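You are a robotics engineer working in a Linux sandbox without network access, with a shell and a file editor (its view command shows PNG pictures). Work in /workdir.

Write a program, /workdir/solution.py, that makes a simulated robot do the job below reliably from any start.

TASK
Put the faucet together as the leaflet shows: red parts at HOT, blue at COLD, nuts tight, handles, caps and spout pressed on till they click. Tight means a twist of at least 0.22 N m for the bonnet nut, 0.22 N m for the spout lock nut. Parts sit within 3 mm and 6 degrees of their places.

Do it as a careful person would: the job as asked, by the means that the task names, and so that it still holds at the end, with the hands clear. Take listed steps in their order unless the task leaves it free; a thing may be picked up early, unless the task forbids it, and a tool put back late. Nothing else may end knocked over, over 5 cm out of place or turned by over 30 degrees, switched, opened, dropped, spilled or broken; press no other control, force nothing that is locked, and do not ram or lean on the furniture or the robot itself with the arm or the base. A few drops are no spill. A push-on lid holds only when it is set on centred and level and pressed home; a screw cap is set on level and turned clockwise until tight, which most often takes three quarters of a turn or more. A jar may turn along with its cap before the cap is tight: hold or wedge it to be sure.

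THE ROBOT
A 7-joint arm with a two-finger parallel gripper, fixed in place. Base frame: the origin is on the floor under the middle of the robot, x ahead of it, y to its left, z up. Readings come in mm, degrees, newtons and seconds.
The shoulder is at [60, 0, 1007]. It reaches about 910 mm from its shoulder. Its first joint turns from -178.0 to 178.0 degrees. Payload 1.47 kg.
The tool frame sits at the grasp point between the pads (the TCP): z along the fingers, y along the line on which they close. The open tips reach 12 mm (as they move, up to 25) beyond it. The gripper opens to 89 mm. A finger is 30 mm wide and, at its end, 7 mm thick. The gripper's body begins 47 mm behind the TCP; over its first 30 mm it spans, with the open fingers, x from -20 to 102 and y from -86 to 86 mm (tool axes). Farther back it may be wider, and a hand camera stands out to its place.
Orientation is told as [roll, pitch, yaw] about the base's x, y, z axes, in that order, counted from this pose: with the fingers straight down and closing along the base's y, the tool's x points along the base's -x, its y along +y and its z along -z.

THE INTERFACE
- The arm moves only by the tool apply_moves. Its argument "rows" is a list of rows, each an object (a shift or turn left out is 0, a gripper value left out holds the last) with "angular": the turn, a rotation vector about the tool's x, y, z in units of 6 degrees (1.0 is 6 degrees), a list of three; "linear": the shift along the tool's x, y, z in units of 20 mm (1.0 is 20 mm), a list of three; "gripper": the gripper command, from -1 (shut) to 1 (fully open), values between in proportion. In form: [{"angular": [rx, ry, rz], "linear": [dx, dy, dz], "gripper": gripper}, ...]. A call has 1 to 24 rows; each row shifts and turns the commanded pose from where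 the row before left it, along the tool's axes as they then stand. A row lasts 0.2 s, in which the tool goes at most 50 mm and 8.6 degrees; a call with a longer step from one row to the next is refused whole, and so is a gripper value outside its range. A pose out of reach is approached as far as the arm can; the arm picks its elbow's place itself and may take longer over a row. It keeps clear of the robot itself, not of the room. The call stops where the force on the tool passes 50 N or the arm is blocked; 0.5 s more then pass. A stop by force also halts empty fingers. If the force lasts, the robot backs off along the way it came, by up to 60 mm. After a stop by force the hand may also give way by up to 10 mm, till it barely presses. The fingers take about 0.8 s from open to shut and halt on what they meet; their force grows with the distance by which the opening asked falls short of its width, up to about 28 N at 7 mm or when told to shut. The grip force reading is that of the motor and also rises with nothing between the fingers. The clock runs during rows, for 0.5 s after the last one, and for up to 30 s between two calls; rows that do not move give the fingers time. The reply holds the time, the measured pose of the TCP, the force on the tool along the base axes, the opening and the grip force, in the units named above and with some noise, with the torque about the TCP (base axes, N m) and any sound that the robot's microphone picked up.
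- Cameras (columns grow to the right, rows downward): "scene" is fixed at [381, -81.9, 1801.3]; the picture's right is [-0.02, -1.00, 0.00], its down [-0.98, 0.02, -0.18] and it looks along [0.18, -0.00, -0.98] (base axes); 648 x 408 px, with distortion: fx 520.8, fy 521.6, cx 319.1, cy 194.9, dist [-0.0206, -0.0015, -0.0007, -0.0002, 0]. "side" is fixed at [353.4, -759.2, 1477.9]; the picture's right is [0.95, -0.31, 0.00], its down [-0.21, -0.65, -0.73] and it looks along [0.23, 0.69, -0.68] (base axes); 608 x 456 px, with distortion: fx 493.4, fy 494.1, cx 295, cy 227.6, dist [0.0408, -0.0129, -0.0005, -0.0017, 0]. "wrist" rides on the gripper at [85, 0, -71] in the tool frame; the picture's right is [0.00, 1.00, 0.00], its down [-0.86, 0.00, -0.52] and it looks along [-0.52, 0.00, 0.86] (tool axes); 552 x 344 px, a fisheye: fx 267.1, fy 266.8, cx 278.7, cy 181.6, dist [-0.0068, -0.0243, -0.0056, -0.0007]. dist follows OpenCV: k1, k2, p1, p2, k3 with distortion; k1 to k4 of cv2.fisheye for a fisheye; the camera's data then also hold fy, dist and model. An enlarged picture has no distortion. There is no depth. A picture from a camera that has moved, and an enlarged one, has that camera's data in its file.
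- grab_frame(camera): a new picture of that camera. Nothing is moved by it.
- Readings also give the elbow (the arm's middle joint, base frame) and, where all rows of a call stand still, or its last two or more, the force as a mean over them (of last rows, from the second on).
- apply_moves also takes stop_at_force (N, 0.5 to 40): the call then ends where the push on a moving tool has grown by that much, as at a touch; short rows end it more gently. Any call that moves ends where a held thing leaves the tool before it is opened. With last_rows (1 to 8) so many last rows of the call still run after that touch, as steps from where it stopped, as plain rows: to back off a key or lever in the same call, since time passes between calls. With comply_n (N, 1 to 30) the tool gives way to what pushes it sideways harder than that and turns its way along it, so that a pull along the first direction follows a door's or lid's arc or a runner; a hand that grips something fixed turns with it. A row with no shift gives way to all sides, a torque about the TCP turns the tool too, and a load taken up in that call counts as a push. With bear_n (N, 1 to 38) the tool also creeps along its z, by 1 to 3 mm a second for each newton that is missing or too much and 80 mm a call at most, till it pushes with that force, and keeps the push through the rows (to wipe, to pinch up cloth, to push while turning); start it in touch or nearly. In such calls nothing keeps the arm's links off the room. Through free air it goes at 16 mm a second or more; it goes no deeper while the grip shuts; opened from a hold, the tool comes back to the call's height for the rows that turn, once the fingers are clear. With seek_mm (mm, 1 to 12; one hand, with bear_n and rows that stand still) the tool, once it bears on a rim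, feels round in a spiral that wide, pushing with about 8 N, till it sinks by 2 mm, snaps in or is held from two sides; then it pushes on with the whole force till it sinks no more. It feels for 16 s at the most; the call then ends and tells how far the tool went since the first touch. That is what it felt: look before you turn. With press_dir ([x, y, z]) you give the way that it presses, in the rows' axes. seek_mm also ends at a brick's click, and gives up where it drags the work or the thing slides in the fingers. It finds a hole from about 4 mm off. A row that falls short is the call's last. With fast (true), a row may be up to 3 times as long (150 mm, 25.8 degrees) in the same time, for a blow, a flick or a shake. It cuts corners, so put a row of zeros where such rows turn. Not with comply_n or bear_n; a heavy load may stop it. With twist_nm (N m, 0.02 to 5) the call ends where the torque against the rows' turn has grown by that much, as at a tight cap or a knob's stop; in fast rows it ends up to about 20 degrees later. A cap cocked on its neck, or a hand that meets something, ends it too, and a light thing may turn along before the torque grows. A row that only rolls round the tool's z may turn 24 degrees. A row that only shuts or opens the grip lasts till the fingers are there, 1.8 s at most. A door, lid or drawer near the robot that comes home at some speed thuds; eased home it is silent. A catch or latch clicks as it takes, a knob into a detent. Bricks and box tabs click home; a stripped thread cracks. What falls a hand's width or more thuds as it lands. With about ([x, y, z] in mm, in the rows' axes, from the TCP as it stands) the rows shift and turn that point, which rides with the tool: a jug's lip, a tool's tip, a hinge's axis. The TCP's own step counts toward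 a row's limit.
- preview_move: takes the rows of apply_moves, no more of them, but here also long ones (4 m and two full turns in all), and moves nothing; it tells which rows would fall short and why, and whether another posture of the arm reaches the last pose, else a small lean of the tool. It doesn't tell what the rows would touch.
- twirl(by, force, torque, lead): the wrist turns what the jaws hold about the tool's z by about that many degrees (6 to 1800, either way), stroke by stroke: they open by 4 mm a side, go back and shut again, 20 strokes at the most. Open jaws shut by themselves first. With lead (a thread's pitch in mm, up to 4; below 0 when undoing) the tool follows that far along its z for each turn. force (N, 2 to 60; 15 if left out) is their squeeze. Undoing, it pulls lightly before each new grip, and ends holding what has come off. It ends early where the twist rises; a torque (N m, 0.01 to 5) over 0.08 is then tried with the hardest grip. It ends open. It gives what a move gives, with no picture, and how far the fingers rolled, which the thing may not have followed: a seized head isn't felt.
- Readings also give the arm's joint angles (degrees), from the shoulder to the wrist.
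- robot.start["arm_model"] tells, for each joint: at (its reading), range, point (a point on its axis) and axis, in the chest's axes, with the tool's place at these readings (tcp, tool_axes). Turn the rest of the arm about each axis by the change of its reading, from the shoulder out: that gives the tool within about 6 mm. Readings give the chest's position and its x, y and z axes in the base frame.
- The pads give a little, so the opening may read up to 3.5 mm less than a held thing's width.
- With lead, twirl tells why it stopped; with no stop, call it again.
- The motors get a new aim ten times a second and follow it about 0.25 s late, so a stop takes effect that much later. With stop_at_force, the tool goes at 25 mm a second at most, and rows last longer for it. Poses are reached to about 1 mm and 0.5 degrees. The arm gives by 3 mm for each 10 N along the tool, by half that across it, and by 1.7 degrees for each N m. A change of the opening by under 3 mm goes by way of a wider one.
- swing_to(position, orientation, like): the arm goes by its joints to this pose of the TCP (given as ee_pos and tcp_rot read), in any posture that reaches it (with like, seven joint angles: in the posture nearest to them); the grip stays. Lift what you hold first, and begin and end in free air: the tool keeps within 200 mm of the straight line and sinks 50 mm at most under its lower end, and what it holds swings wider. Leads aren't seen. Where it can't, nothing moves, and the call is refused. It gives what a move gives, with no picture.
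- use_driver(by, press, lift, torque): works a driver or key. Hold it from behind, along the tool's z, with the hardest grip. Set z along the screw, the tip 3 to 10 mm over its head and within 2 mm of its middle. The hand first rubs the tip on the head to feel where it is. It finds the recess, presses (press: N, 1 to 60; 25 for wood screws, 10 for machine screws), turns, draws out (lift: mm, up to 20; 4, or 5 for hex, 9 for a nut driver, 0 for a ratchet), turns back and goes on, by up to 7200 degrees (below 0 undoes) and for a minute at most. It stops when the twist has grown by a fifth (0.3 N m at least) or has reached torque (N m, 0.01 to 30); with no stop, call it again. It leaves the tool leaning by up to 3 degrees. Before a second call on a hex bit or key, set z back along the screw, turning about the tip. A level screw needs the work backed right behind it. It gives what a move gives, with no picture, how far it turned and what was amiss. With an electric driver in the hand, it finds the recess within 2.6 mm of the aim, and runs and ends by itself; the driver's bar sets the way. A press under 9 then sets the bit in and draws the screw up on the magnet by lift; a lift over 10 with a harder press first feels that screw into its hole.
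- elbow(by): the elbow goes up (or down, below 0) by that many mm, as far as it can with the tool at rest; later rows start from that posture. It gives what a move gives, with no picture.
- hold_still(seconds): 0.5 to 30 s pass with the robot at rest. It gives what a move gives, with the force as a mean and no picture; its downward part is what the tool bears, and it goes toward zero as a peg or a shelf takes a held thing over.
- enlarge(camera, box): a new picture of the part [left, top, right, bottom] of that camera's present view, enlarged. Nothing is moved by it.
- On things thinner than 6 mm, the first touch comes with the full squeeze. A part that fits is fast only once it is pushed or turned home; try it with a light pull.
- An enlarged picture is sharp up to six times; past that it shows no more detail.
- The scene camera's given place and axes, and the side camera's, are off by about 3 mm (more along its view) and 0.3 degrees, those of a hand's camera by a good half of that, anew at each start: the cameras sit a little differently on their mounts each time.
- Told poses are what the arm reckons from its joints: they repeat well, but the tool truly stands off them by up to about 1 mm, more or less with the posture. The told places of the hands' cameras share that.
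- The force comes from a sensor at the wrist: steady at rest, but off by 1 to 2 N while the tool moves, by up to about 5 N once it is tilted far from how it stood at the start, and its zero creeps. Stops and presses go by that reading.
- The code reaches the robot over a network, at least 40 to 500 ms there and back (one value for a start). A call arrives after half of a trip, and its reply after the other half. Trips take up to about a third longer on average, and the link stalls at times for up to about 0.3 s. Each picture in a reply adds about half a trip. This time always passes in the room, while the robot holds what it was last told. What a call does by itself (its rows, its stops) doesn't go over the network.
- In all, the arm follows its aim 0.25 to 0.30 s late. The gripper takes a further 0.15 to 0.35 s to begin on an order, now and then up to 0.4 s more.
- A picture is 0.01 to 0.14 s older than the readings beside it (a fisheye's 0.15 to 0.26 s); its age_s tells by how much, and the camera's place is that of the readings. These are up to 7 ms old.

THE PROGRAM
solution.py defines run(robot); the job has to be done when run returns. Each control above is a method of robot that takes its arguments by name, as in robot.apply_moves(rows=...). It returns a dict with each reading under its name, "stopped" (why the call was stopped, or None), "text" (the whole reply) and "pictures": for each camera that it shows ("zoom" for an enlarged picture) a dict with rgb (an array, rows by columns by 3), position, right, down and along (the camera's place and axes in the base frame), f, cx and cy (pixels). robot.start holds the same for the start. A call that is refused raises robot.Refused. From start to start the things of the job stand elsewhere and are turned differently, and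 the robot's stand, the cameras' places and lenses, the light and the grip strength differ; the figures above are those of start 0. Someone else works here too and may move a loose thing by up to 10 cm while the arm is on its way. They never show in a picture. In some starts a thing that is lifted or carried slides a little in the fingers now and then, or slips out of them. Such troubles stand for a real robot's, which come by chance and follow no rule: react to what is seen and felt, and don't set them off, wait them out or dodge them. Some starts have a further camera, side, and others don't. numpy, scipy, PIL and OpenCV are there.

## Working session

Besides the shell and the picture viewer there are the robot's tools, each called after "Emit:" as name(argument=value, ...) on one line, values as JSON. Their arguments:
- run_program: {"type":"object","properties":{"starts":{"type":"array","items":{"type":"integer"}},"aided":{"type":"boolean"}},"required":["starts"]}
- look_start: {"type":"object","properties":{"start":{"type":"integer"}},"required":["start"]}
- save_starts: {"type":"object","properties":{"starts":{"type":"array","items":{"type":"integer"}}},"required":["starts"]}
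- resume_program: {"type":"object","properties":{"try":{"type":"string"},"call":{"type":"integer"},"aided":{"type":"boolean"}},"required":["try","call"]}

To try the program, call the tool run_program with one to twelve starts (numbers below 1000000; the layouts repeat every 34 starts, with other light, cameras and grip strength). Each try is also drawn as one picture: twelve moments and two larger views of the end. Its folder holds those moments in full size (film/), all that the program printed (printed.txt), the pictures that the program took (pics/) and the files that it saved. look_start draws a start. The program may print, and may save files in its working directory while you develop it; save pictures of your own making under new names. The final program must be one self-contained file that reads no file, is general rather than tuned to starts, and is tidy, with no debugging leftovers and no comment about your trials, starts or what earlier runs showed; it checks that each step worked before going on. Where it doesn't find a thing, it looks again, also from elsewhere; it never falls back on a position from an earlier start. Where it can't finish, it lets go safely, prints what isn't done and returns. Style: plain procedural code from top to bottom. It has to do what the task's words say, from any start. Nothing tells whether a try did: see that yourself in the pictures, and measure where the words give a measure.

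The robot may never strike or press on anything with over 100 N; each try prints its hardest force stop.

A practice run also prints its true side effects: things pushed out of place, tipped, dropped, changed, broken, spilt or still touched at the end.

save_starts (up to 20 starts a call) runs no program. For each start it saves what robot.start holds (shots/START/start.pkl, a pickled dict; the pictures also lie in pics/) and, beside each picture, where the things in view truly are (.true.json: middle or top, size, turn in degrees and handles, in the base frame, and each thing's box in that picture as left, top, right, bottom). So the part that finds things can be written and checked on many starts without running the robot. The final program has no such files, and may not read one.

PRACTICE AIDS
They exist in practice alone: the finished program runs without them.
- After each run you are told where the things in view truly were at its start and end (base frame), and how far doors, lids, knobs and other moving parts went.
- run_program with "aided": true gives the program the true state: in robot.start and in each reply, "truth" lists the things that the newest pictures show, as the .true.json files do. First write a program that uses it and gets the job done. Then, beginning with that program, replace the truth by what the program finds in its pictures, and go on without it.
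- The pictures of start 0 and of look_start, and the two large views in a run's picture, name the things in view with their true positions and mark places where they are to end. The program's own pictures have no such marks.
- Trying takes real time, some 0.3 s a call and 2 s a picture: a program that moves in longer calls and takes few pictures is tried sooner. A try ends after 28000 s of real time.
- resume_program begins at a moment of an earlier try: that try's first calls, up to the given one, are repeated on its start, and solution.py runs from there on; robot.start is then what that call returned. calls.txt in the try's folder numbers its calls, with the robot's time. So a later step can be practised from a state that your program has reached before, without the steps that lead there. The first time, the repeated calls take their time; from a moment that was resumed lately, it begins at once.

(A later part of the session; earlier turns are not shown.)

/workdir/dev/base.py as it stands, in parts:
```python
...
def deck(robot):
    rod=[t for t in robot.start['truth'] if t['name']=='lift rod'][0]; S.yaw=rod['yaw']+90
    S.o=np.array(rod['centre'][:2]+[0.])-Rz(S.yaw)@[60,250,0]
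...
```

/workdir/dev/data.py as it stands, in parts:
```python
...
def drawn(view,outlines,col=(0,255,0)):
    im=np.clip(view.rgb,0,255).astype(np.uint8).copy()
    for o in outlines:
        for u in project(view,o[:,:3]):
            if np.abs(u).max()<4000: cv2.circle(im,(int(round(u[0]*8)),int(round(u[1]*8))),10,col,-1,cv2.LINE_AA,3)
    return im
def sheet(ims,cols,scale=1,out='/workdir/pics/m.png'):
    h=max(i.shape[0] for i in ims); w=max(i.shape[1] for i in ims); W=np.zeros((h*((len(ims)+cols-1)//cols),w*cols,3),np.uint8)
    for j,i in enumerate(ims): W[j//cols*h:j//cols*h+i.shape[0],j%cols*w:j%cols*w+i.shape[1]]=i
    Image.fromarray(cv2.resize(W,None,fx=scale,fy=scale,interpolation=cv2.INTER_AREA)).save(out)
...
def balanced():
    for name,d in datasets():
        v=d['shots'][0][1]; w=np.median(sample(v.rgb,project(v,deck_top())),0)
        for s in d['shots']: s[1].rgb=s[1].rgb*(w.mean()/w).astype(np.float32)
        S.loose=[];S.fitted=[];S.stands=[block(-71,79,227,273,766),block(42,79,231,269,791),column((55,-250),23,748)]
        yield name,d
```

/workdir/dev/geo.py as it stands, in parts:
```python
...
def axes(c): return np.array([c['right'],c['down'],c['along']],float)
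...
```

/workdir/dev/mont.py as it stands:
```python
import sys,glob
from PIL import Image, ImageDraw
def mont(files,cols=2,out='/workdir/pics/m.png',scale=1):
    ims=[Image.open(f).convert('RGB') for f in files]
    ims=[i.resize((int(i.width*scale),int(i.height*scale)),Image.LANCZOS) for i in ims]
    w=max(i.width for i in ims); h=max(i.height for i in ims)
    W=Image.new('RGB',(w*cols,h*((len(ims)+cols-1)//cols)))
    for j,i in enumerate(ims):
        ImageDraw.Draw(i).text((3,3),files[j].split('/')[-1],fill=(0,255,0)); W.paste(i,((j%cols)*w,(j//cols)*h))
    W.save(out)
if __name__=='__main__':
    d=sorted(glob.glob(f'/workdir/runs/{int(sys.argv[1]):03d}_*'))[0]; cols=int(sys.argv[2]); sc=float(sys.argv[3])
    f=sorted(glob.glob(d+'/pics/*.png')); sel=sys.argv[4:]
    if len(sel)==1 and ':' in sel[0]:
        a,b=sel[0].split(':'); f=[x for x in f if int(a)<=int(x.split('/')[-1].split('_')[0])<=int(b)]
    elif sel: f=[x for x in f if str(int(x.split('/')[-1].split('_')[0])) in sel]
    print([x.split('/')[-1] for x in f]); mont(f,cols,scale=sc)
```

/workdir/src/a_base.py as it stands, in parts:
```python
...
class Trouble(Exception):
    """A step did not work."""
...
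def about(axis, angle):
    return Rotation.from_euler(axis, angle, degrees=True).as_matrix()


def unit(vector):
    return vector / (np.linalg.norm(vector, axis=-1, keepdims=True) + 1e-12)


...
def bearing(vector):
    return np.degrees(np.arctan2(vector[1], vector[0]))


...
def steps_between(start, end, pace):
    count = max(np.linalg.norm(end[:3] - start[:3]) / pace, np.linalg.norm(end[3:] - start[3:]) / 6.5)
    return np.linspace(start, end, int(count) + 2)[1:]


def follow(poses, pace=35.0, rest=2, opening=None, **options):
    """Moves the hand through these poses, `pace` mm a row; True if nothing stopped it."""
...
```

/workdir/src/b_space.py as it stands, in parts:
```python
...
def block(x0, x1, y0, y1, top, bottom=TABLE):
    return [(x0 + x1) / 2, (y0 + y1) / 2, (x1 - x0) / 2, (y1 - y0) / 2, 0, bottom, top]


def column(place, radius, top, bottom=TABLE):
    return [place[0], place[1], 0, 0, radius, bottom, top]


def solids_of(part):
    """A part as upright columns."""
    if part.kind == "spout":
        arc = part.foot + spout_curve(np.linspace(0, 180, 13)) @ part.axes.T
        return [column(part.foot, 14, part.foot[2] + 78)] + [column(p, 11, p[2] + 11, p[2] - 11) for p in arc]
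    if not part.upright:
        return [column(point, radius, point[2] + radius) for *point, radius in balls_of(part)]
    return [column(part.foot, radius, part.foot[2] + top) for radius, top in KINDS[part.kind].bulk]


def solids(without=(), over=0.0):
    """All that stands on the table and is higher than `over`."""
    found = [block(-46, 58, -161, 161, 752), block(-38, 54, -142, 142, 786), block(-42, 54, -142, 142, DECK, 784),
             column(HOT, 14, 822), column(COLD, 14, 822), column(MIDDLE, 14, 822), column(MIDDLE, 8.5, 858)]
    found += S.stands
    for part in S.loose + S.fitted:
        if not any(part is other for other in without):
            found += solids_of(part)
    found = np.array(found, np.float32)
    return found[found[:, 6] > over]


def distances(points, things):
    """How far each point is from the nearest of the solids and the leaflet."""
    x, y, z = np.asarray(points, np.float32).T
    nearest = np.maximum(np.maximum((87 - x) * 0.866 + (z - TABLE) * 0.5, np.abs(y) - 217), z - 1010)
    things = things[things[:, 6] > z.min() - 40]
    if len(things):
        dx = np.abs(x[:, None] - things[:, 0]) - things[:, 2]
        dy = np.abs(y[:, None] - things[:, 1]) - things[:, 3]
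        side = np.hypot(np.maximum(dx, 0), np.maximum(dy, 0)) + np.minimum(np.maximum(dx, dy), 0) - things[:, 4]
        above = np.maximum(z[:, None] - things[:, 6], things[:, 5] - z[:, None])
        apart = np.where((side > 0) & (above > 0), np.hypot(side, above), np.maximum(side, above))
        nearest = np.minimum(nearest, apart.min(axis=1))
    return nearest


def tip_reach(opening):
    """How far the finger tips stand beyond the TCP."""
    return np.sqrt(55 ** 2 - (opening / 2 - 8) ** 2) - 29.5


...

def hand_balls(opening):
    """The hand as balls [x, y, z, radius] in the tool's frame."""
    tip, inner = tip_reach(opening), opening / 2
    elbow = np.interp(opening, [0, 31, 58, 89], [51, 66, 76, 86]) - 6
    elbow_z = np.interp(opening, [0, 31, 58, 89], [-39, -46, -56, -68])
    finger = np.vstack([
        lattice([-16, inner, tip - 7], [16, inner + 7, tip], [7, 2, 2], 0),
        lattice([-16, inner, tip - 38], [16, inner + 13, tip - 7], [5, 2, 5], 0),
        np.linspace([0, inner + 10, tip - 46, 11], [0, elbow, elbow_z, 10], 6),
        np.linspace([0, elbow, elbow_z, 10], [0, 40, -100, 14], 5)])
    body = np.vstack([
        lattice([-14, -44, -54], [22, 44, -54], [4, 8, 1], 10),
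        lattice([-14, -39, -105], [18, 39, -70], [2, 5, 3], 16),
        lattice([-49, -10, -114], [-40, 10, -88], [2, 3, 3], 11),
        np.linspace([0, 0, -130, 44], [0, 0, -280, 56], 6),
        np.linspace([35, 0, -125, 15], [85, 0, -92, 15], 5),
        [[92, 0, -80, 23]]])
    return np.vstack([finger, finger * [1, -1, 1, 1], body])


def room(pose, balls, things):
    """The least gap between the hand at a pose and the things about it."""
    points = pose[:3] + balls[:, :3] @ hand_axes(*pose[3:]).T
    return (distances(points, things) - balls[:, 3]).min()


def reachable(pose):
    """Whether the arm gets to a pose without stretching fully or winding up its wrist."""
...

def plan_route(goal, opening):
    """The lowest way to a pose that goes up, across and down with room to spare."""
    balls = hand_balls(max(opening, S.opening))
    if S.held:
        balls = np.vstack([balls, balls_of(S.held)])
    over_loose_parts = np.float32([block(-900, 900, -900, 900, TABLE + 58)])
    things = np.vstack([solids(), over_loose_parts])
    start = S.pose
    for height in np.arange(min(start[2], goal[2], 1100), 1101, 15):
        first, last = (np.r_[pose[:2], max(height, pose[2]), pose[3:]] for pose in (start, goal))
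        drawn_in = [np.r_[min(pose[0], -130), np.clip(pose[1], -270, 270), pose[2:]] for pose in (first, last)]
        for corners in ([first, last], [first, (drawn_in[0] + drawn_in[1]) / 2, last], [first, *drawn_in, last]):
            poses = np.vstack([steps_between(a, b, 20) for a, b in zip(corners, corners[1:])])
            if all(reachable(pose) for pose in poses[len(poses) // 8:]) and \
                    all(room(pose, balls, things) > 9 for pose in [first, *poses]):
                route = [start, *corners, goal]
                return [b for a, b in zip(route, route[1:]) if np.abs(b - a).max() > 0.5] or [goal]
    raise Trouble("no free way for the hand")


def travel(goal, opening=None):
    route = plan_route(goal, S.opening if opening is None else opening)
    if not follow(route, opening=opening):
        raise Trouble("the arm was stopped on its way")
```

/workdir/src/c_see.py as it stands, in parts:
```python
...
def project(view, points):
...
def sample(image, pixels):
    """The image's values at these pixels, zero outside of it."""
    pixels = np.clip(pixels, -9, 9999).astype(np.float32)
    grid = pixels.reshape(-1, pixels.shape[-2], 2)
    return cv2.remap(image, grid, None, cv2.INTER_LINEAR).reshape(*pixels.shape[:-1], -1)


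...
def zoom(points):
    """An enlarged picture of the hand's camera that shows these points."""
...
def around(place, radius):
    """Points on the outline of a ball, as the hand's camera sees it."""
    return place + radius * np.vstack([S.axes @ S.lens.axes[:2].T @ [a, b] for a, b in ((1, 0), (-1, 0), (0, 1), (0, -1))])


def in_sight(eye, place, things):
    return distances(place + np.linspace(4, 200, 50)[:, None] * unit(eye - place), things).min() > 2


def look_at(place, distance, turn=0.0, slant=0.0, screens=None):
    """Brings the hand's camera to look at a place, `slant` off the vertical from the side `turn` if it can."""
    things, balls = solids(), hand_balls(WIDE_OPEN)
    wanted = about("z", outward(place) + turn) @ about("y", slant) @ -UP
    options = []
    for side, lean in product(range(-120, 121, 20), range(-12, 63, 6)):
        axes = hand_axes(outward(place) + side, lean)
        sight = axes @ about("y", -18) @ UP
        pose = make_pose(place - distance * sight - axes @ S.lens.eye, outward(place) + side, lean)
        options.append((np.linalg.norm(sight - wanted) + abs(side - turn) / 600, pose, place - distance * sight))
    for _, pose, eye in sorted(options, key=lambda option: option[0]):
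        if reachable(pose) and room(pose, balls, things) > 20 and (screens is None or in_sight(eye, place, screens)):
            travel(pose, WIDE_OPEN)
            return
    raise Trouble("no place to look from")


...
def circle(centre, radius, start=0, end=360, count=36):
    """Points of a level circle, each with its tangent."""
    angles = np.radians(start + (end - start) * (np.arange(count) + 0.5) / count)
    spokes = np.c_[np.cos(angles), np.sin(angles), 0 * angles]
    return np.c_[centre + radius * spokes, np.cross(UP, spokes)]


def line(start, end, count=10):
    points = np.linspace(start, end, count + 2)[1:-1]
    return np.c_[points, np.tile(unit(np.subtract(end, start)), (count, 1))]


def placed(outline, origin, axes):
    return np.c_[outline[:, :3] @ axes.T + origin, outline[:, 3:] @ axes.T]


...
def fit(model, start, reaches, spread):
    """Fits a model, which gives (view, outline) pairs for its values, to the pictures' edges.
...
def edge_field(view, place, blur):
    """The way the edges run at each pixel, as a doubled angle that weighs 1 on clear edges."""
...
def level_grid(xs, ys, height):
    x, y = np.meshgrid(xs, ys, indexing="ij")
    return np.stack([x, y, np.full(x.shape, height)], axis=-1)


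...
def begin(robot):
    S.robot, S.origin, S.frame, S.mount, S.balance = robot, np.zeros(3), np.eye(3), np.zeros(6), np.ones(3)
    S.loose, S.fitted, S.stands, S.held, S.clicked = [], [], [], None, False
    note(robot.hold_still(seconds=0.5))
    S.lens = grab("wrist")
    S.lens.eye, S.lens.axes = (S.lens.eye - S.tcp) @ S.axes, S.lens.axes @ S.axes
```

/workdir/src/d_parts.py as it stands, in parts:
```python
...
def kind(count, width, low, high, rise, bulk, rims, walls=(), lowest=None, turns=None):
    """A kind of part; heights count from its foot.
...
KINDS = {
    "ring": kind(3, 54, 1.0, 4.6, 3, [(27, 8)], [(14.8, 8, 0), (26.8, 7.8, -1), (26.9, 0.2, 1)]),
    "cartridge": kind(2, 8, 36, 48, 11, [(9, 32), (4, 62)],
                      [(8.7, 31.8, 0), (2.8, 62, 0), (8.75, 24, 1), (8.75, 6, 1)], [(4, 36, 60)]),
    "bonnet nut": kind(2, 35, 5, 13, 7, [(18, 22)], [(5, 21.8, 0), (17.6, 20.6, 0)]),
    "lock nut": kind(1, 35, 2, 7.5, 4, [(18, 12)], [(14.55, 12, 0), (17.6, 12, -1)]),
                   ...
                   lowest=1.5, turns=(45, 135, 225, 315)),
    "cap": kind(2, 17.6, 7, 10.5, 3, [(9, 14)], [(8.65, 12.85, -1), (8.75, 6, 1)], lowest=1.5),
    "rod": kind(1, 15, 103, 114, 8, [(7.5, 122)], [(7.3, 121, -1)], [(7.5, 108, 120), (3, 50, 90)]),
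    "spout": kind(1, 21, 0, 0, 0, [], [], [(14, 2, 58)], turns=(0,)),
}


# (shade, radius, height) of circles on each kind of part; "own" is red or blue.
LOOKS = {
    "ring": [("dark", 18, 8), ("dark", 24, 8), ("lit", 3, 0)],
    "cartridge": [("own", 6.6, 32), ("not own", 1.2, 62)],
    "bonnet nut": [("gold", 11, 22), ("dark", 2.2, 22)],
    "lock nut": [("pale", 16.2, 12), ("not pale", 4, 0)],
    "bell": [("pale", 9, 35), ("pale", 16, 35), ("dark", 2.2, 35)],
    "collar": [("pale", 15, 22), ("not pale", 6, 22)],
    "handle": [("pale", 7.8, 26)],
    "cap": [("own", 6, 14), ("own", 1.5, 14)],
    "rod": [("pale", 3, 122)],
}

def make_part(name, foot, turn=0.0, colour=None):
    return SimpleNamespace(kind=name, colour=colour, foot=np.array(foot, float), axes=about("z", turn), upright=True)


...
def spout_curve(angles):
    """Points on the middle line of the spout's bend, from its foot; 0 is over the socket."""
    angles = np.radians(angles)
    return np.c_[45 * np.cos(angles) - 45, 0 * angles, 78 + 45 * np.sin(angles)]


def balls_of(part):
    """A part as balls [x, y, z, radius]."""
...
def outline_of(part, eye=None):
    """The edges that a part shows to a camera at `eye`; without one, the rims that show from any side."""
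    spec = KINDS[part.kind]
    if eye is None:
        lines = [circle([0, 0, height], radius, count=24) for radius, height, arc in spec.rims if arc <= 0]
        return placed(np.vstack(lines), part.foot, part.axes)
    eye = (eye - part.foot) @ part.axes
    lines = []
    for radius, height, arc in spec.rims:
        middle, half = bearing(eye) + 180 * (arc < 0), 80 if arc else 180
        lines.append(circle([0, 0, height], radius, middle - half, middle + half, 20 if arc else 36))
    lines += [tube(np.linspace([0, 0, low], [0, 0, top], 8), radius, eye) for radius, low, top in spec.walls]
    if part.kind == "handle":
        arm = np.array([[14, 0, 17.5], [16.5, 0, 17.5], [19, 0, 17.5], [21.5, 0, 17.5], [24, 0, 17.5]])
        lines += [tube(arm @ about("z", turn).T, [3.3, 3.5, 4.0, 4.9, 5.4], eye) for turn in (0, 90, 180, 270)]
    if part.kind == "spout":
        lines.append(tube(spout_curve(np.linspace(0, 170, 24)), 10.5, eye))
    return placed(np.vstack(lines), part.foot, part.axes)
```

```bash
cd /workdir && python3 - <<'E'
import re
def sub(f,a,b):
    s=open(f).read(); assert a in s,(f,a); open(f,'w').write(s.replace(a,b))
# ---- space
f='src/b_space.py'
sub(f,'''(y1 - y0) / 2, 0, bottom, top]''','''(y1 - y0) / 2, 0, bottom, top, 0]''')
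sub(f,'''    return [place[0], place[1], 0, 0, radius, bottom, top]
''','''    return [place[0], place[1], 0, 0, radius, bottom, top, 0]
''')
sub(f,'''    """A part as upright columns."""
    if part.kind == "spout":
        arc = part.foot + spout_curve(np.linspace(0, 180, 13)) @ part.axes.T
        return [column(part.foot, 14, part.foot[2] + 78)] + [column(p, 11, p[2] + 11, p[2] - 11) for p in arc]
    if not part.upright:
        return [column(point, radius, point[2] + radius) for *point, radius in balls_of(part)]
''','''    """A part as upright columns, or else as balls."""
    if part.kind == "spout" or part.axes[2, 2] < 0.98:
        return [[x, y, 0, 0, 0, z, z, radius] for x, y, z, radius in balls_of(part)]
''')
sub(f,'''block(-46, 58, -161, 161, 752)''','''block(-45, 56, -160, 160, 750.5)''')
sub(f,'''    return found[found[:, 6] > over]''','''    return found[found[:, 6] + found[:, 7] > over]''')
sub(f,'''np.maximum(side, above))
        nearest''','''np.maximum(side, above)) - things[:, 7]
        nearest''')
sub(f,'''def hand_balls(opening):
    """The hand as balls [x, y, z, radius] in the tool's frame."""''','''def hand_balls(opening, trim=0.0):
    """The hand as balls [x, y, z, radius] in the tool's frame; they are generous unless trimmed."""''')
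sub(f,'''    return np.vstack([finger, finger * [1, -1, 1, 1], body])''','''    balls = np.vstack([finger, finger * [1, -1, 1, 1], body])
    return np.c_[balls[:, :3], np.maximum(balls[:, 3] - trim, 0)]''')
s=open(f).read(); s=s[:s.index('def plan_route')]+'''def plan_route(goal, opening):
    """The lowest way to a pose that goes up, across and down with room to spare; or None."""
    balls = hand_balls(max(opening, S.opening))
    if S.held:
        balls = np.vstack([balls, balls_of(S.held)])
    over_loose_parts = np.float32([block(-900, 900, -900, 900, TABLE + 58)])
    things = np.vstack([solids(), over_loose_parts])
    start = S.pose
    for gap, height in product((9, 4), np.arange(min(start[2], goal[2], 1100), 1116, 15)):
        first, last = (np.r_[pose[:2], max(height, pose[2]), pose[3:]] for pose in (start, goal))
        if min(room(first, balls, things), room(last, balls, things)) < gap:
            continue
        drawn_in = [np.r_[min(pose[0], -130), pose[1:]] for pose in (first, last)]
        for corners in ([first, last], [first, (drawn_in[0] + drawn_in[1]) / 2, last], [first, *drawn_in, last]):
            poses = np.vstack([steps_between(a, b, 20) for a, b in zip(corners, corners[1:])])
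            if all(reachable(pose) for pose in poses[len(poses) // 8:]) and \\
                    all(room(pose, balls, things) > gap for pose in poses):
                route = [start, *corners, goal]
                return [b for a, b in zip(route, route[1:]) if np.abs(b - a).max() > 0.5] or [goal]
    return None


def travel(goal, opening=None):
    route = plan_route(goal, S.opening if opening is None else opening)
    if route is None:
        raise Trouble("no free way for the hand")
    if not follow(route, opening=opening):
        raise Trouble("the arm was stopped on its way")


'''
open(f,'w').write(s)
# ---- seeing
f='src/c_see.py'
sub(f,'''def in_sight(eye, place, things):
    return distances(place + np.linspace(4, 200, 50)[:, None] * unit(eye - place), things).min() > 2
''','''def rays_to(eye, points):
    """Points on the first stretch of the way from each of these points to the camera."""
    return points[:, None] + np.linspace(5, 140, 46)[:, None] * unit(eye - points)[:, None]


def in_sight(eye, points, things):
    """Which points are not hidden by these solids."""
    return distances(rays_to(eye, points).reshape(-1, 3), things).reshape(len(points), -1).min(axis=1) > 1.5


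def past_fingers(eye, points):
    """Which points are not hidden by the fingers."""
    x, y, z = np.moveaxis((rays_to(eye, points) - S.tcp) @ S.axes, -1, 0)
    aside = np.abs(y) - S.opening / 2
    return ~((np.abs(x) < 17) & (aside > -0.7) & (aside < 18) & (z < tip_reach(S.opening) + 2)).any(axis=1)
''')
sub(f,'''        if reachable(pose) and room(pose, balls, things) > 20 and (screens is None or in_sight(eye, place, screens)):
            travel(pose, WIDE_OPEN)
            return
''','''        if reachable(pose) and room(pose, balls, things) > 20 and \\
                (screens is None or in_sight(eye, place[None], screens)[0]) and plan_route(pose, WIDE_OPEN):
            travel(pose, WIDE_OPEN)
            return
''')
sub(f,'''S.loose, S.fitted, S.stands, S.held, S.clicked = [], [], [], None, False''','''S.loose, S.fitted, S.stands, S.rack_holes, S.held, S.clicked = [], [], [], np.zeros((0, 3)), None, False''')
# ---- parts
f='src/d_parts.py'
sub(f,'''    "cap": kind(2, 17.6, 7, 10.5, 3,''','''    "cap": kind(2, 17.6, 7.5, 11, 3,''')
sub(f,'''[(7.3, 121, -1)], [(7.5, 108, 120), (3, 50, 90)]),''','''[(6.7, 122, 0)], [(7.5, 108, 120), (3, 62, 100)]),''')
sub(f,'''[(14, 2, 58)], turns=(0,)),
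}

''','''[(14, 2, 58)], turns=(0,)),
}

# The rims and walls of what the parts are put on; heights count from the deck.
MATES = {
    "valve": ([(10.4, 24, 0), (13.6, 23.8, -1)], []),
    "post": ([(6.55, 60, 0)], [(8.5, 36, 56)]),
    "stem": ([(2.8, 62, 0)], [(4, 46, 60)]),
    "hub": ([(5.15, 74, 0), (10.5, 74, 0)], []),
    "hole": ([(3.65, 0, 0)], []),
}
''')
sub(f,'''axes=about("z", turn), upright=True)''','''axes=about("z", turn))''')
sub(f,'''    spec = KINDS[part.kind]
    if eye is None:
        lines = [circle([0, 0, height], radius, count=24) for radius, height, arc in spec.rims if arc <= 0]''','''    rims, walls = MATES.get(part.kind) or (KINDS[part.kind].rims, KINDS[part.kind].walls)
    if eye is None:
        lines = [circle([0, 0, height], radius, count=24) for radius, height, arc in rims if arc <= 0]''')
sub(f,'in spec.rims:','in rims:'); sub(f,'in spec.walls]','in walls]')
sub(f,'''    "cartridge": [("own", 6.6, 32), ("not own", 1.2, 62)],''','''    "cartridge": [("own", 6.6, 32), ("metal", 1.2, 62)],''')
sub(f,'''    "rod": [("pale", 3, 122)],
''','')
E
cat > src/da_find.py <<'E'
# ---------------------------------------------------------------- finding the parts

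def shade_masks(view):
    red, green, blue = np.moveaxis(view.rgb, -1, 0)
    total = red + green + blue + 30
    light = view.rgb.mean(axis=2) / np.percentile(view.rgb.mean(axis=2), 80)
    pale = (np.ptp(view.rgb, axis=2) < 0.1 * total) & (light > 0.25)
    masks = {"dark": light < 0.4, "lit": light > 0.35, "pale": pale, "not pale": ~pale,
             "gold": green - blue > 0.165 * total, "metal": pale | (green - blue > 0.12 * total),
             "red": (red - 1.5 * green > 0.18 * total) & (green - blue < 0.13 * total), "blue": blue - red > 0.1 * total}
    return {shade: mask.astype(np.float32) for shade, mask in masks.items()}


def refine(part, views, reaches=(2.5, 1.2), spread=(6, 6, 0.01), shown=slice(None)):
    """An upright part, shifted and turned to fit the pictures, and how well it fits."""
    def shifted_part(values):
        return make_part(part.kind, part.foot + values[:3], bearing(part.axes[:, 0]) + values[3], part.colour)

    def model(values):
        return [(view, outline_of(shifted_part(values), view.eye)[shown]) for view in views]

    values, share = fit(model, np.zeros(4), reaches, np.r_[spread, 15 if part.kind in ("handle", "spout") else 0.01])
    return shifted_part(values), share


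def fit_score(part, view, field):
    return match(view, field, outline_of(part, view.eye), np.zeros((1, 3)))[0]


def spot(view, feet, names):
    """The parts of these kinds that seem to stand at some of these places; each has a score."""
    masks, field = shade_masks(view), edge_field(view, feet.mean(axis=0), 1.2)
    found = []
    for name in names:
        for colour in ("red", "blue") if LOOKS[name][0][0] == "own" else (None,):
            places = feet
            for shade, radius, height in LOOKS[name]:
                if len(places):
                    probes = places[:, None] + circle([0, 0, height], radius, count=8)[:, :3]
                    share = sample(masks[shade.replace("own", str(colour))], project(view, probes)).mean(axis=(1, 2))
                    places = places[share > (0.45 if name == "cartridge" else 0.7)]
            if not len(places):
                continue
            places, middle = places[:30000], places.mean(axis=0)
            scores = match(view, field, outline_of(make_part(name, middle)), places - middle)
            for _ in range(KINDS[name].count + 2):
                if scores.max() < 0.3:
                    break
                foot = places[scores.argmax()]
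                scores[np.linalg.norm(places - foot, axis=1) < 15] = 0
                options = [make_part(name, foot, turn, colour) for turn in (range(0, 90, 5) if name == "handle" else [0])]
                part, share = refine(max(options, key=lambda option: fit_score(option, view, field)), [view])
                part.score = (share + fit_score(part, view, field)) / 2
                found.append(part)
    return found


def table_places(middle, span, step=2.0, height=TABLE):
    feet = level_grid(*[np.arange(-span, span, step) + at for at in middle[:2]], height).reshape(-1, 3)
    return feet[(feet[:, 0] > -290) & (feet[:, 0] < 250) & (np.abs(feet[:, 1]) < 350)]


def standing_places(middle, span):
    """Places about a middle at which a part can stand: on the table, on the deck and in the rack."""
    on_deck = level_grid(np.arange(-42, 55, 2.0), np.arange(-142, 143, 2.0), DECK).reshape(-1, 3)
    feet = np.vstack([table_places(middle, span), on_deck])
    feet = np.vstack([feet[distances(feet + 6 * UP, solids(S.loose)) > 5], S.rack_holes])
    return feet[np.abs(feet - middle)[:, :2].max(axis=1) < span]


def stand_outline(part, eye):
    """The edges of the lift rod in its rack, or of the spout on its peg."""
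    if part.kind == "spout":
        return np.vstack([outline_of(part, eye), circle(part.foot, 22.5, -130, 130, 20)])
    corners = np.array([(18.5, -22, 18), (-128, -22, 18), (-128, 22, 18), (18.5, 22, 18)])
    rack = [line(a, b) for a, b in zip(corners, corners[1:])] + [circle([x, 0, 18], 9.3, count=20) for x in (-50, -105)]
    return placed(np.vstack(rack + [circle([0, 0, 122], 6.7, count=30)]), part.foot, part.axes)


def find_stands(sights):
    """Finds the lift rod in its rack and the spout on its peg."""
    found = []
    for name, height in (("rod", 744), ("spout", 748)):
        options = []
        for middle, view in sights:
            feet, part = table_places(middle, 140, 2.5, height), make_part(name, [*middle[:2], height])
            scores = match(view, edge_field(view, middle, 1.5), stand_outline(part, view.eye), feet - part.foot)
            options.append((scores.max(), feet[scores.argmax()], view))
        score, foot, view = max(options, key=lambda option: option[0])
        if score < 0.4:
            return False
        values, _ = fit(lambda values: [(view, stand_outline(make_part(name, [*values[:2], height], values[2]), view.eye))],
                        [*foot[:2], 0], (3, 1.5), np.array([6, 6, 5]))
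        found.append(make_part(name, [*values[:2], height], values[2]))
    rod, spout = found
    x, y, _ = rod.foot
    S.stands = [block(x - 130, x + 19, y - 22.5, y + 22.5, 763), block(x - 17, x + 18, y - 17, y + 17, 791),
                column(spout.foot, 23, 748), column(spout.foot, 9, 771)]
    S.rack_holes, S.loose = rod.foot + [[-50, 0, 0], [-105, 0, 0]], found
    return True


def still_wanted():
    """The kind and colour of each small part that is not fitted yet."""
    return [(step.kind, step.colour) for step in STEPS[len(S.fitted):] if step.kind in LOOKS]


def sort_out(found):
    """Takes the best of the finds as the loose parts; gives what is still missing."""
    missing, chosen = still_wanted(), []
    for part in sorted(found, key=lambda part: -part.score):
        clear = all(np.linalg.norm((part.foot - other.foot)[:2]) > KINDS[part.kind].bulk[0][0] + KINDS[other.kind].bulk[0][0] - 9
                    for other in chosen)
        if part.score > 0.55 and clear and (part.kind, part.colour) in missing:
            missing.remove((part.kind, part.colour))
            chosen.append(part)
    S.loose = [part for part in S.loose if part.kind not in LOOKS] + chosen
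    return missing


def survey():
    """Looks the table over from above until all the parts are found, also from other sides."""
    rounds = (((60, 250), (-150, 215), (-150, 0), (-150, -215), (50, -250)),
              ((170, -280), (-60, -270), (-220, -110), (-40, 0), (-220, 110), (-60, 270), (170, 280)))
    names, sights, found, searched = {name for name, _ in still_wanted()}, [], [], 0
    for middles in rounds:
        for x, y in middles:
            middle = np.array([x, y, TABLE + 20])
            look_at(middle, 350)
            sights.append((middle, zoom(around(middle, 150))))
        if S.stands or find_stands(sights):
            for middle, view in sights[searched:]:
                found += spot(view, standing_places(middle, 190), sorted(names))
            searched = len(sights)
            if not sort_out(found):
                return
    if not S.stands:
        raise Trouble("the lift rod or the spout was not found")


E
cat > dev/t_det.py <<'E'
exec(open('/workdir/dev/data.py').read())
C=[(60,250),(-150,215),(-150,0),(-150,-215),(50,-250)]
for name,d in balanced():
    t=time.time(); S.stands=[]; S.rack_holes=np.zeros((0,3))
    sights=[(np.r_[c,760.],s[1]) for c,s in zip(C,[s for s in d['shots'] if s[0]=='survey'])]
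    m0=match; log=[]
    def match(*a):
        r=m0(*a); log.append(round(float(r.max()),2)); return r
    ok=find_stands(sights); match=m0; t1=time.time()-t
    found=[]
    for c,v in sights: found+=spot(v,standing_places(c,190),list(LOOKS))
    miss=sort_out(found)
    err=[min([np.linalg.norm(q.foot-p.foot) for q in S.loose if q.kind==p.kind and q.colour==p.colour]+[99]) for p in d['loose']]
    rest=sorted([(round(float(f.score),2),f.kind) for f in found if not any(q.kind==f.kind and np.linalg.norm(q.foot-f.foot)<6 for q in S.loose)])[::-1][:3]
    print(name,ok,log,[(p.foot[:2].round(1).tolist(),round(bearing(p.axes[:,0]),1)) for p in S.loose[:2]],miss,round(max(err),1),round(min(p.score for p in S.loose[2:]),2),rest,round(t1,1),round(time.time()-t,1))
E
cat > src/db_steps.py <<'E'
# ---------------------------------------------------------------- the leaflet

def step(name, place, mate, entry, seat, colour=None, tight=None, clicks=False):
    """A part's way onto the faucet; heights are those of its foot.

    entry: where it first meets its mate. seat: where it comes to rest. tight: where a nut
    ends when it is screwed home.
    """
    return SimpleNamespace(kind=name, colour=colour, place=place, mate=mate, entry=entry, seat=seat, tight=tight,
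                           clicks=clicks, title=" ".join(filter(None, (colour, name, PLACE_NAMES[place]))))


PLACE_NAMES = {HOT: "at HOT", COLD: "at COLD", MIDDLE: "on the middle post", ROD_HOLE: "in its hole"}
STEPS = [
    step("ring", HOT, "valve", 822, DECK),
    step("ring", MIDDLE, "post", 822, DECK),
    step("ring", COLD, "valve", 822, DECK),
    step("cartridge", HOT, "valve", 822, DECK, "red"),
    step("cartridge", COLD, "valve", 822, DECK, "blue"),
    step("bonnet nut", HOT, "stem", 842, 816.8, tight=812),
    step("bonnet nut", COLD, "stem", 842, 816.8, tight=812),
    step("lock nut", MIDDLE, "post", 822, 815, tight=806),
    step("bell", HOT, "stem", 835, 806),
    step("bell", COLD, "stem", 835, 806),
    step("collar", MIDDLE, "post", 840, 806),
    step("handle", HOT, "stem", 860, 846, clicks=True),
    step("handle", COLD, "stem", 860, 846, clicks=True),
    step("cap", HOT, "hub", 872, 867, "red", clicks=True),
    step("cap", COLD, "hub", 872, 867, "blue", clicks=True),
    step("rod", ROD_HOLE, "hole", DECK, 752),
    step("spout", MIDDLE, "post", 858, 828, clicks=True),
]


E
python3 dev/t_det.py
```

```text
017_start1 True [0.88, 0.32, 0.39, 0.42, 0.3, 0.34, 0.29, 0.27, 0.24, 0.5] [([60.3, 250.2], np.float64(0.0)), ([54.8, -249.0], np.float64(0.3))] [] 3.8 0.76 [(0.72, 'collar'), (0.65, 'bell'), (0.6, 'bell')] 1.4 3.7
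017_start8 True [0.83, 0.35, 0.37, 0.36, 0.28, 0.39, 0.36, 0.25, 0.28, 0.49] [([61.5, 250.6], np.float64(0.0)), ([48.2, -249.9], np.float64(-0.6))] [] 6.8 0.72 [(0.79, 'cap'), (0.75, 'collar'), (0.69, 'collar')] 1.4 3.8
018_start0 True [0.84, 0.42, 0.34, 0.43, 0.25, 0.36, 0.42, 0.28, 0.36, 0.53] [([58.8, 250.0], np.float64(-0.0)), ([47.6, -250.1], np.float64(-0.3))] [] 7.4 0.77 [(0.69, 'collar'), (0.67, 'lock nut'), (0.55, 'handle')] 1.4 3.5
018_start13 True [0.87, 0.38, 0.32, 0.29, 0.26, 0.37, 0.32, 0.3, 0.27, 0.43] [([59.3, 250.3], np.float64(0.0)), ([50.1, -249.8], np.float64(-0.6))] [] 4.9 0.72 [(0.73, 'collar'), (0.62, 'cap'), (0.54, 'bell')] 1.4 3.5
018_start14 True [0.83, 0.28, 0.33, 0.28, 0.42, 0.34, 0.31, 0.28, 0.31, 0.5] [([60.8, 250.0], np.float64(0.0)), ([44.8, -249.8], np.float64(-0.1))] [] 10.2 0.78 [(0.73, 'cap'), (0.71, 'collar'), (0.6, 'lock nut')] 1.4 3.7
018_start18 True [0.86, 0.33, 0.28, 0.31, 0.34, 0.42, 0.37, 0.3, 0.33, 0.47] [([59.8, 250.3], np.float64(-0.0)), ([50.5, -249.7], np.float64(-0.0))] [] 4.5 0.72 [(0.77, 'cap'), (0.7, 'collar'), (0.64, 'bell')] 1.4 4.0
018_start3 True [0.86, 0.32, 0.42, 0.43, 0.28, 0.37, 0.39, 0.26, 0.32, 0.49] [([60.1, 250.0], np.float64(-0.0)), ([47.3, -249.2], np.float64(0.5))] [] 7.8 0.68 [(0.78, 'collar'), (0.78, 'cap'), (0.72, 'collar')] 1.4 3.7
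018_start5 True [0.83, 0.32, 0.32, 0.3, 0.3, 0.43, 0.32, 0.24, 0.28, 0.5] [([61.5, 249.5], np.float64(-0.0)), ([54.5, -249.1], np.float64(0.4))] [] 1.9 0.65 [(0.83, 'cap'), (0.77, 'collar'), (0.73, 'lock nut')] 1.4 3.6
018_start6 True [0.87, 0.4, 0.4, 0.36, 0.26, 0.36, 0.29, 0.27, 0.27, 0.46] [([59.6, 249.7], np.float64(-0.1)), ([54.3, -249.6], np.float64(-0.1))] [] 2.5 0.75 [(0.76, 'collar'), (0.73, 'collar'), (0.68, 'cartridge')] 1.4 3.7
018_start7 True [0.84, 0.35, 0.29, 0.33, 0.3, 0.37, 0.33, 0.27, 0.31, 0.47] [([60.0, 250.1], np.float64(0.0)), ([47.4, -249.9], np.float64(-0.6))] [] 7.6 0.69 [(0.79, 'collar'), (0.78, 'cap'), (0.72, 'cap')] 1.4 3.7
```

```bash
cd /workdir && cat > dev/t_rod.py <<'E'
exec(open('/workdir/dev/data.py').read())
ims=[];im2=[]
for name,d in list(balanced())[1:9:2]:
    sv=[s[1] for s in d['shots'] if s[0]=='survey']; p=make_part('spout',[55,-250,748])
    v=sv[4]; u=project(v,p.foot+[-40,0,80]).astype(int)
    ims.append(cv2.resize(drawn(v,[stand_outline(p,v.eye)])[max(u[1]-140,0):u[1]+140,u[0]-140:u[0]+140],None,fx=1.5,fy=1.5))
    h=[s[1] for s in d['shots'] if s[0]==('hover',len(d['loose'])-1)]
    if h: im2.append(cv2.resize(drawn(h[0],[stand_outline(p,h[0].eye)]),None,fx=.76,fy=.76))
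sheet(ims+im2,4)
E
python3 dev/t_rod.py
```

```text
(no output)
```

View /workdir/pics/m.png

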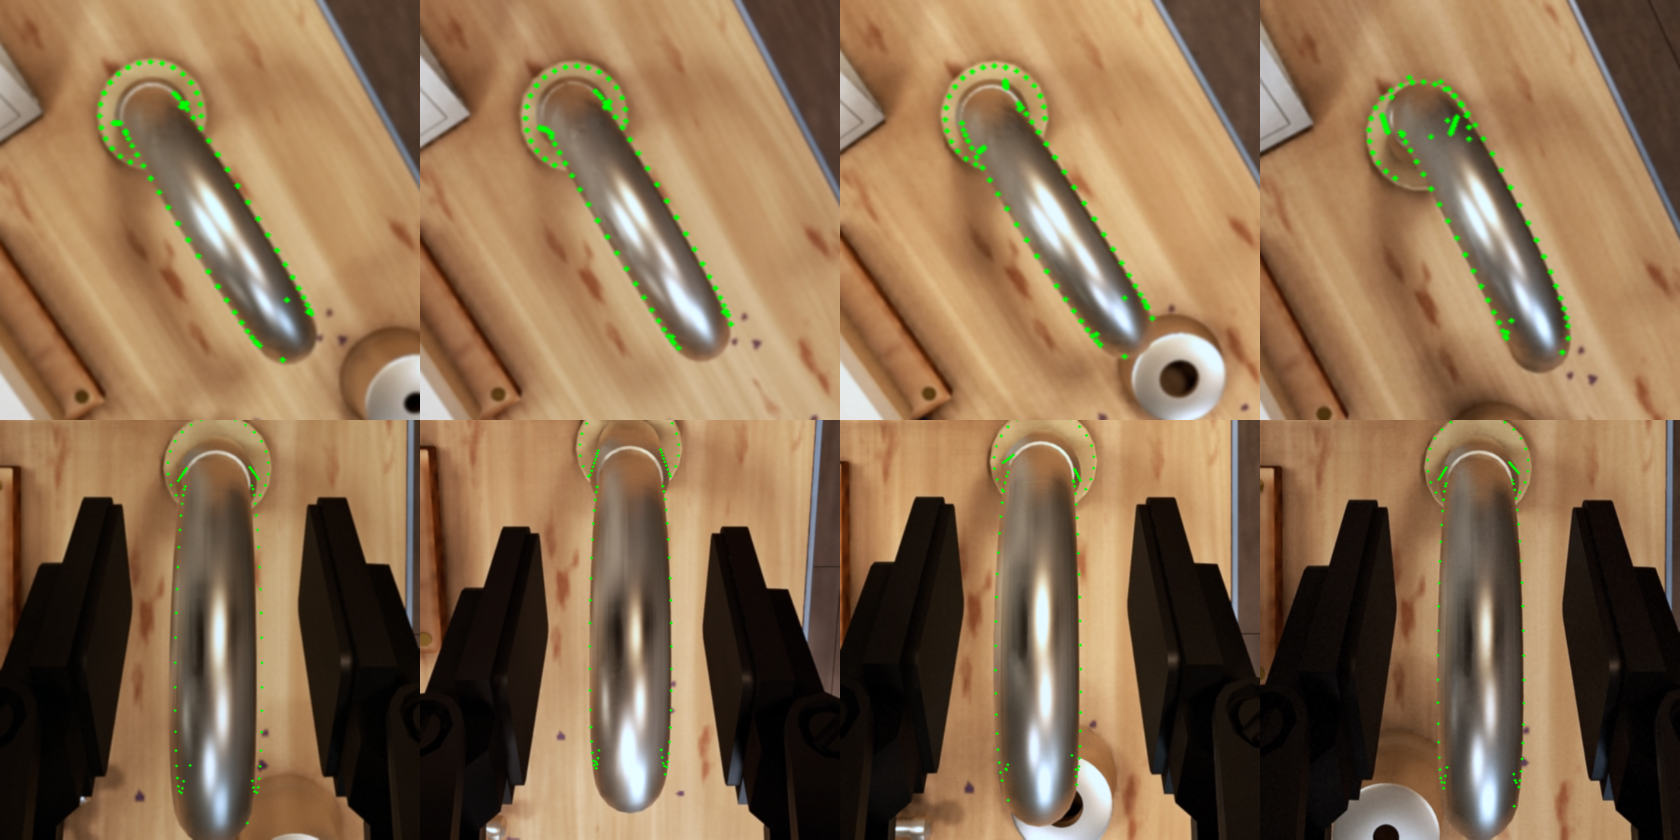

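```bash
cd /workdir && ls runs/014_start13/pics/*.png runs/015_start13/pics/*.png | tail -22; python3 - <<'E'
import sys,glob; sys.path.insert(0,'dev')
from mont import mont
f=sorted(glob.glob('runs/014_start13/pics/*zoom.png'))[-4:]+sorted(glob.glob('runs/015_start13/pics/*zoom.png'))[-3:]
mont(f,4,scale=.75)
E
```

```text
runs/014_start13/pics/450_zoom.png
runs/014_start13/pics/451_side.png
runs/014_start13/pics/453_side.png
runs/014_start13/pics/456_side.png
runs/014_start13/pics/457_zoom.png
runs/014_start13/pics/460_zoom.png
runs/014_start13/pics/461_zoom.png
runs/014_start13/pics/466_zoom.png
runs/014_start13/pics/467_zoom.png
runs/014_start13/pics/468_side.png
runs/015_start13/pics/469_side.png
runs/015_start13/pics/471_wrist.png
runs/015_start13/pics/472_side.png
runs/015_start13/pics/482_zoom.png
runs/015_start13/pics/483_zoom.png
runs/015_start13/pics/484_side.png
runs/015_start13/pics/486_side.png
runs/015_start13/pics/488_side.png
runs/015_start13/pics/490_side.png
runs/015_start13/pics/492_side.png
runs/015_start13/pics/494_side.png
runs/015_start13/pics/495_zoom.png
```

View /workdir/pics/m.png

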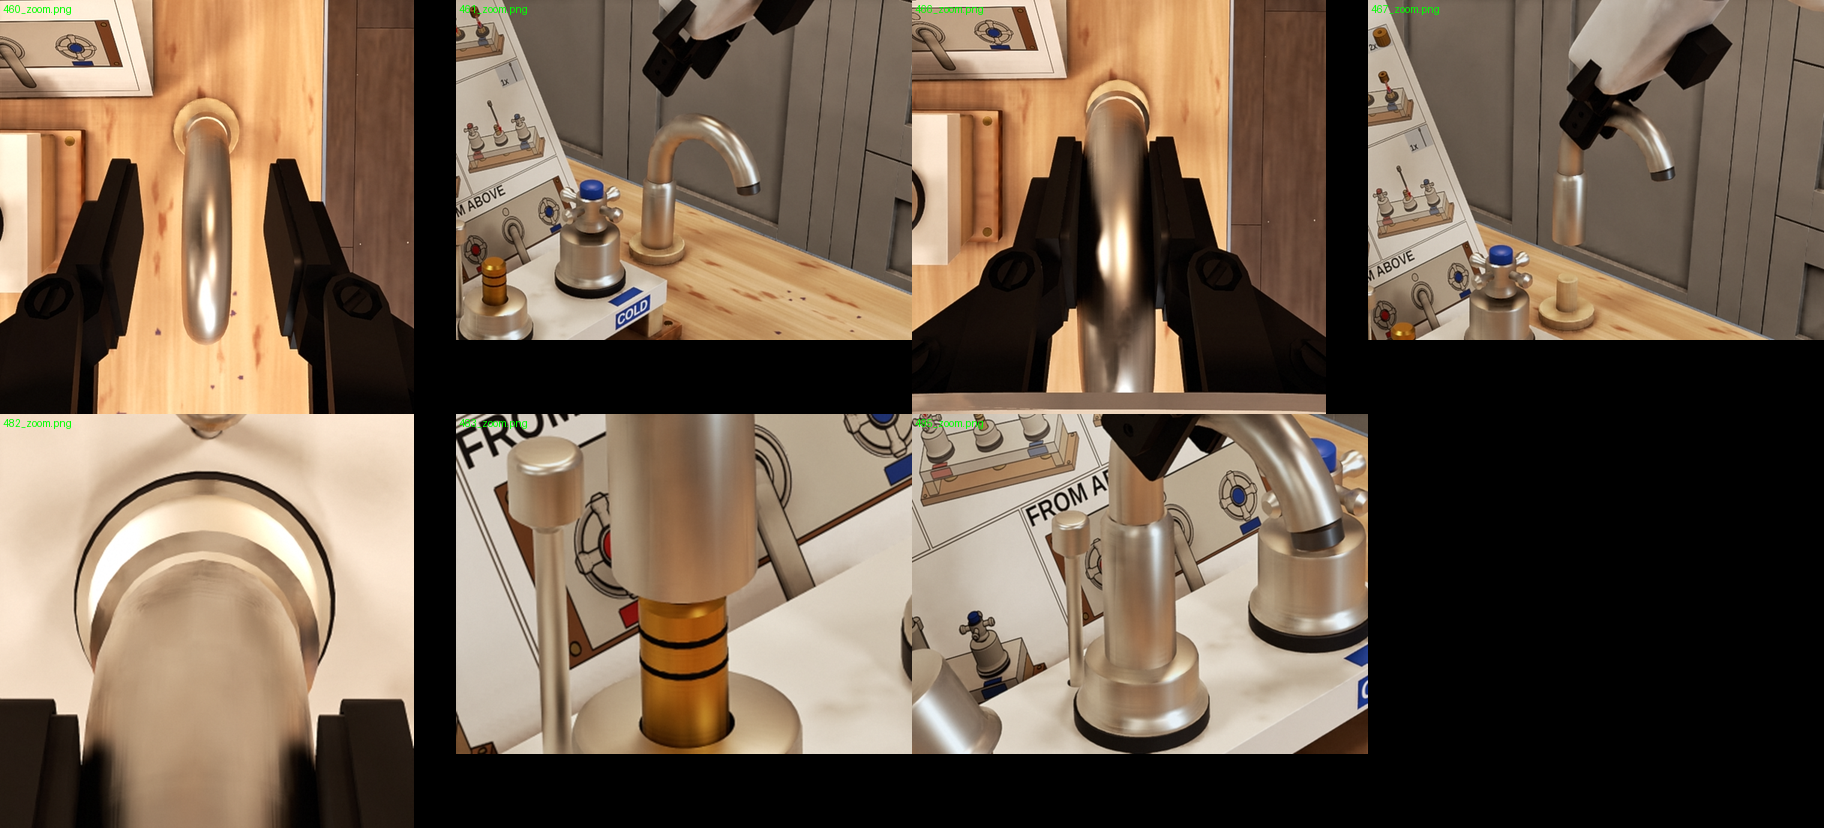

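```bash
cd /workdir && cat > dev/t_rod.py <<'E'
exec(open('/workdir/dev/data.py').read())
ims=[]
for name,d in list(balanced()):
    h=[s[1] for s in d['shots'] if s[0]==('hover',len(d['loose'])-1)]
    if not h: continue
    v=h[0]
    b,sh=fit(lambda a:[(v,circle([a[0],a[1],748],a[2],-110,110,40))],[55,-250,22.5],(2,1),np.array([5,5,3]))
    rs=np.arange(9,17,.2); prof=[]
    for r in rs: prof.append(sample(v.rgb,project(v,circle([b[0],b[1],748+58],r,-40,40,20)[:,:3])).mean())
    print(name,(v.eye-[55,-250,806]).round(),b,round(sh,2),np.round(prof[::2]).astype(int))
    u=project(v,np.array([b[0],b[1],806])).astype(int)
    im=drawn(v,[circle([b[0],b[1],806],r,-90,90,10) for r in (11,14)])
    ims.append(cv2.resize(im[max(u[1]-70,0):u[1]+50,u[0]-80:u[0]+80],None,fx=2.5,fy=2.5))
sheet(ims,4)
E
python3 dev/t_rod.py
```

```text
017_start1 [-13.  -1. 225.] [  53.83 -250.12   23.9 ] 1.0 [105 105 105 106 106 107 108 106 103 102 106 126 152 163 164 164 165 165 161 148]
017_start8 [ 20.   0. 209.] [  54.82 -249.67   23.98] 0.7 [121 157 187 181 138 104  95  94  95  96  97 100 105 111 117 121 124 127 131 134]
018_start0 [ 18.   3. 212.] [  56.07 -249.85   23.97] 0.52 [120 159 207 210 160 115 106 105 105 105 105 108 113 120 126 131 135 139 142 144]
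018_start13 [ 40.   1. 199.] [  55.41 -249.83   23.89] 0.45 [186 195 158 113 102 102 103 104 104 105 105 105 105 106 106 107 108 109 109 110]
018_start14 [ 39.   1. 200.] [  53.93 -250.42   23.94] 0.48 [182 202 172 113  91  91  91  91  92  94  94  95  98 100 101 102 103 106 108 110]
018_start18 [ 16.  -4. 214.] [  55.15 -249.71   23.94] 0.6 [127 159 209 218 173 121 113 114 114 114 115 120 128 136 140 141 145 150 154 157]
018_start3 [ 41.   1. 203.] [  55.11 -249.77   23.43] 0.3 [200 201 171 139 124 119 118 118 118 117 116 117 118 119 120 122 125 128 131 134]
018_start5 [ 19.   2. 212.] [  53.84 -250.05   23.89] 0.7 [133 183 197 162 106  93  94  94  93  93  95 100 105 110 114 117 119 123 128 132]
018_start6 [ 15.  -1. 213.] [  56.44 -250.41   22.84] 0.38 [163 184 172 135 111  99  97  97  98 100 104 109 118 125 128 131 118  90  74  62]
018_start7 [ 40.  -3. 199.] [  55.01 -249.88   23.53] 0.32 [166 145  98  80  78  78  78  78  77  77  76  77  77  76  78  79  81  83  84  85]
```

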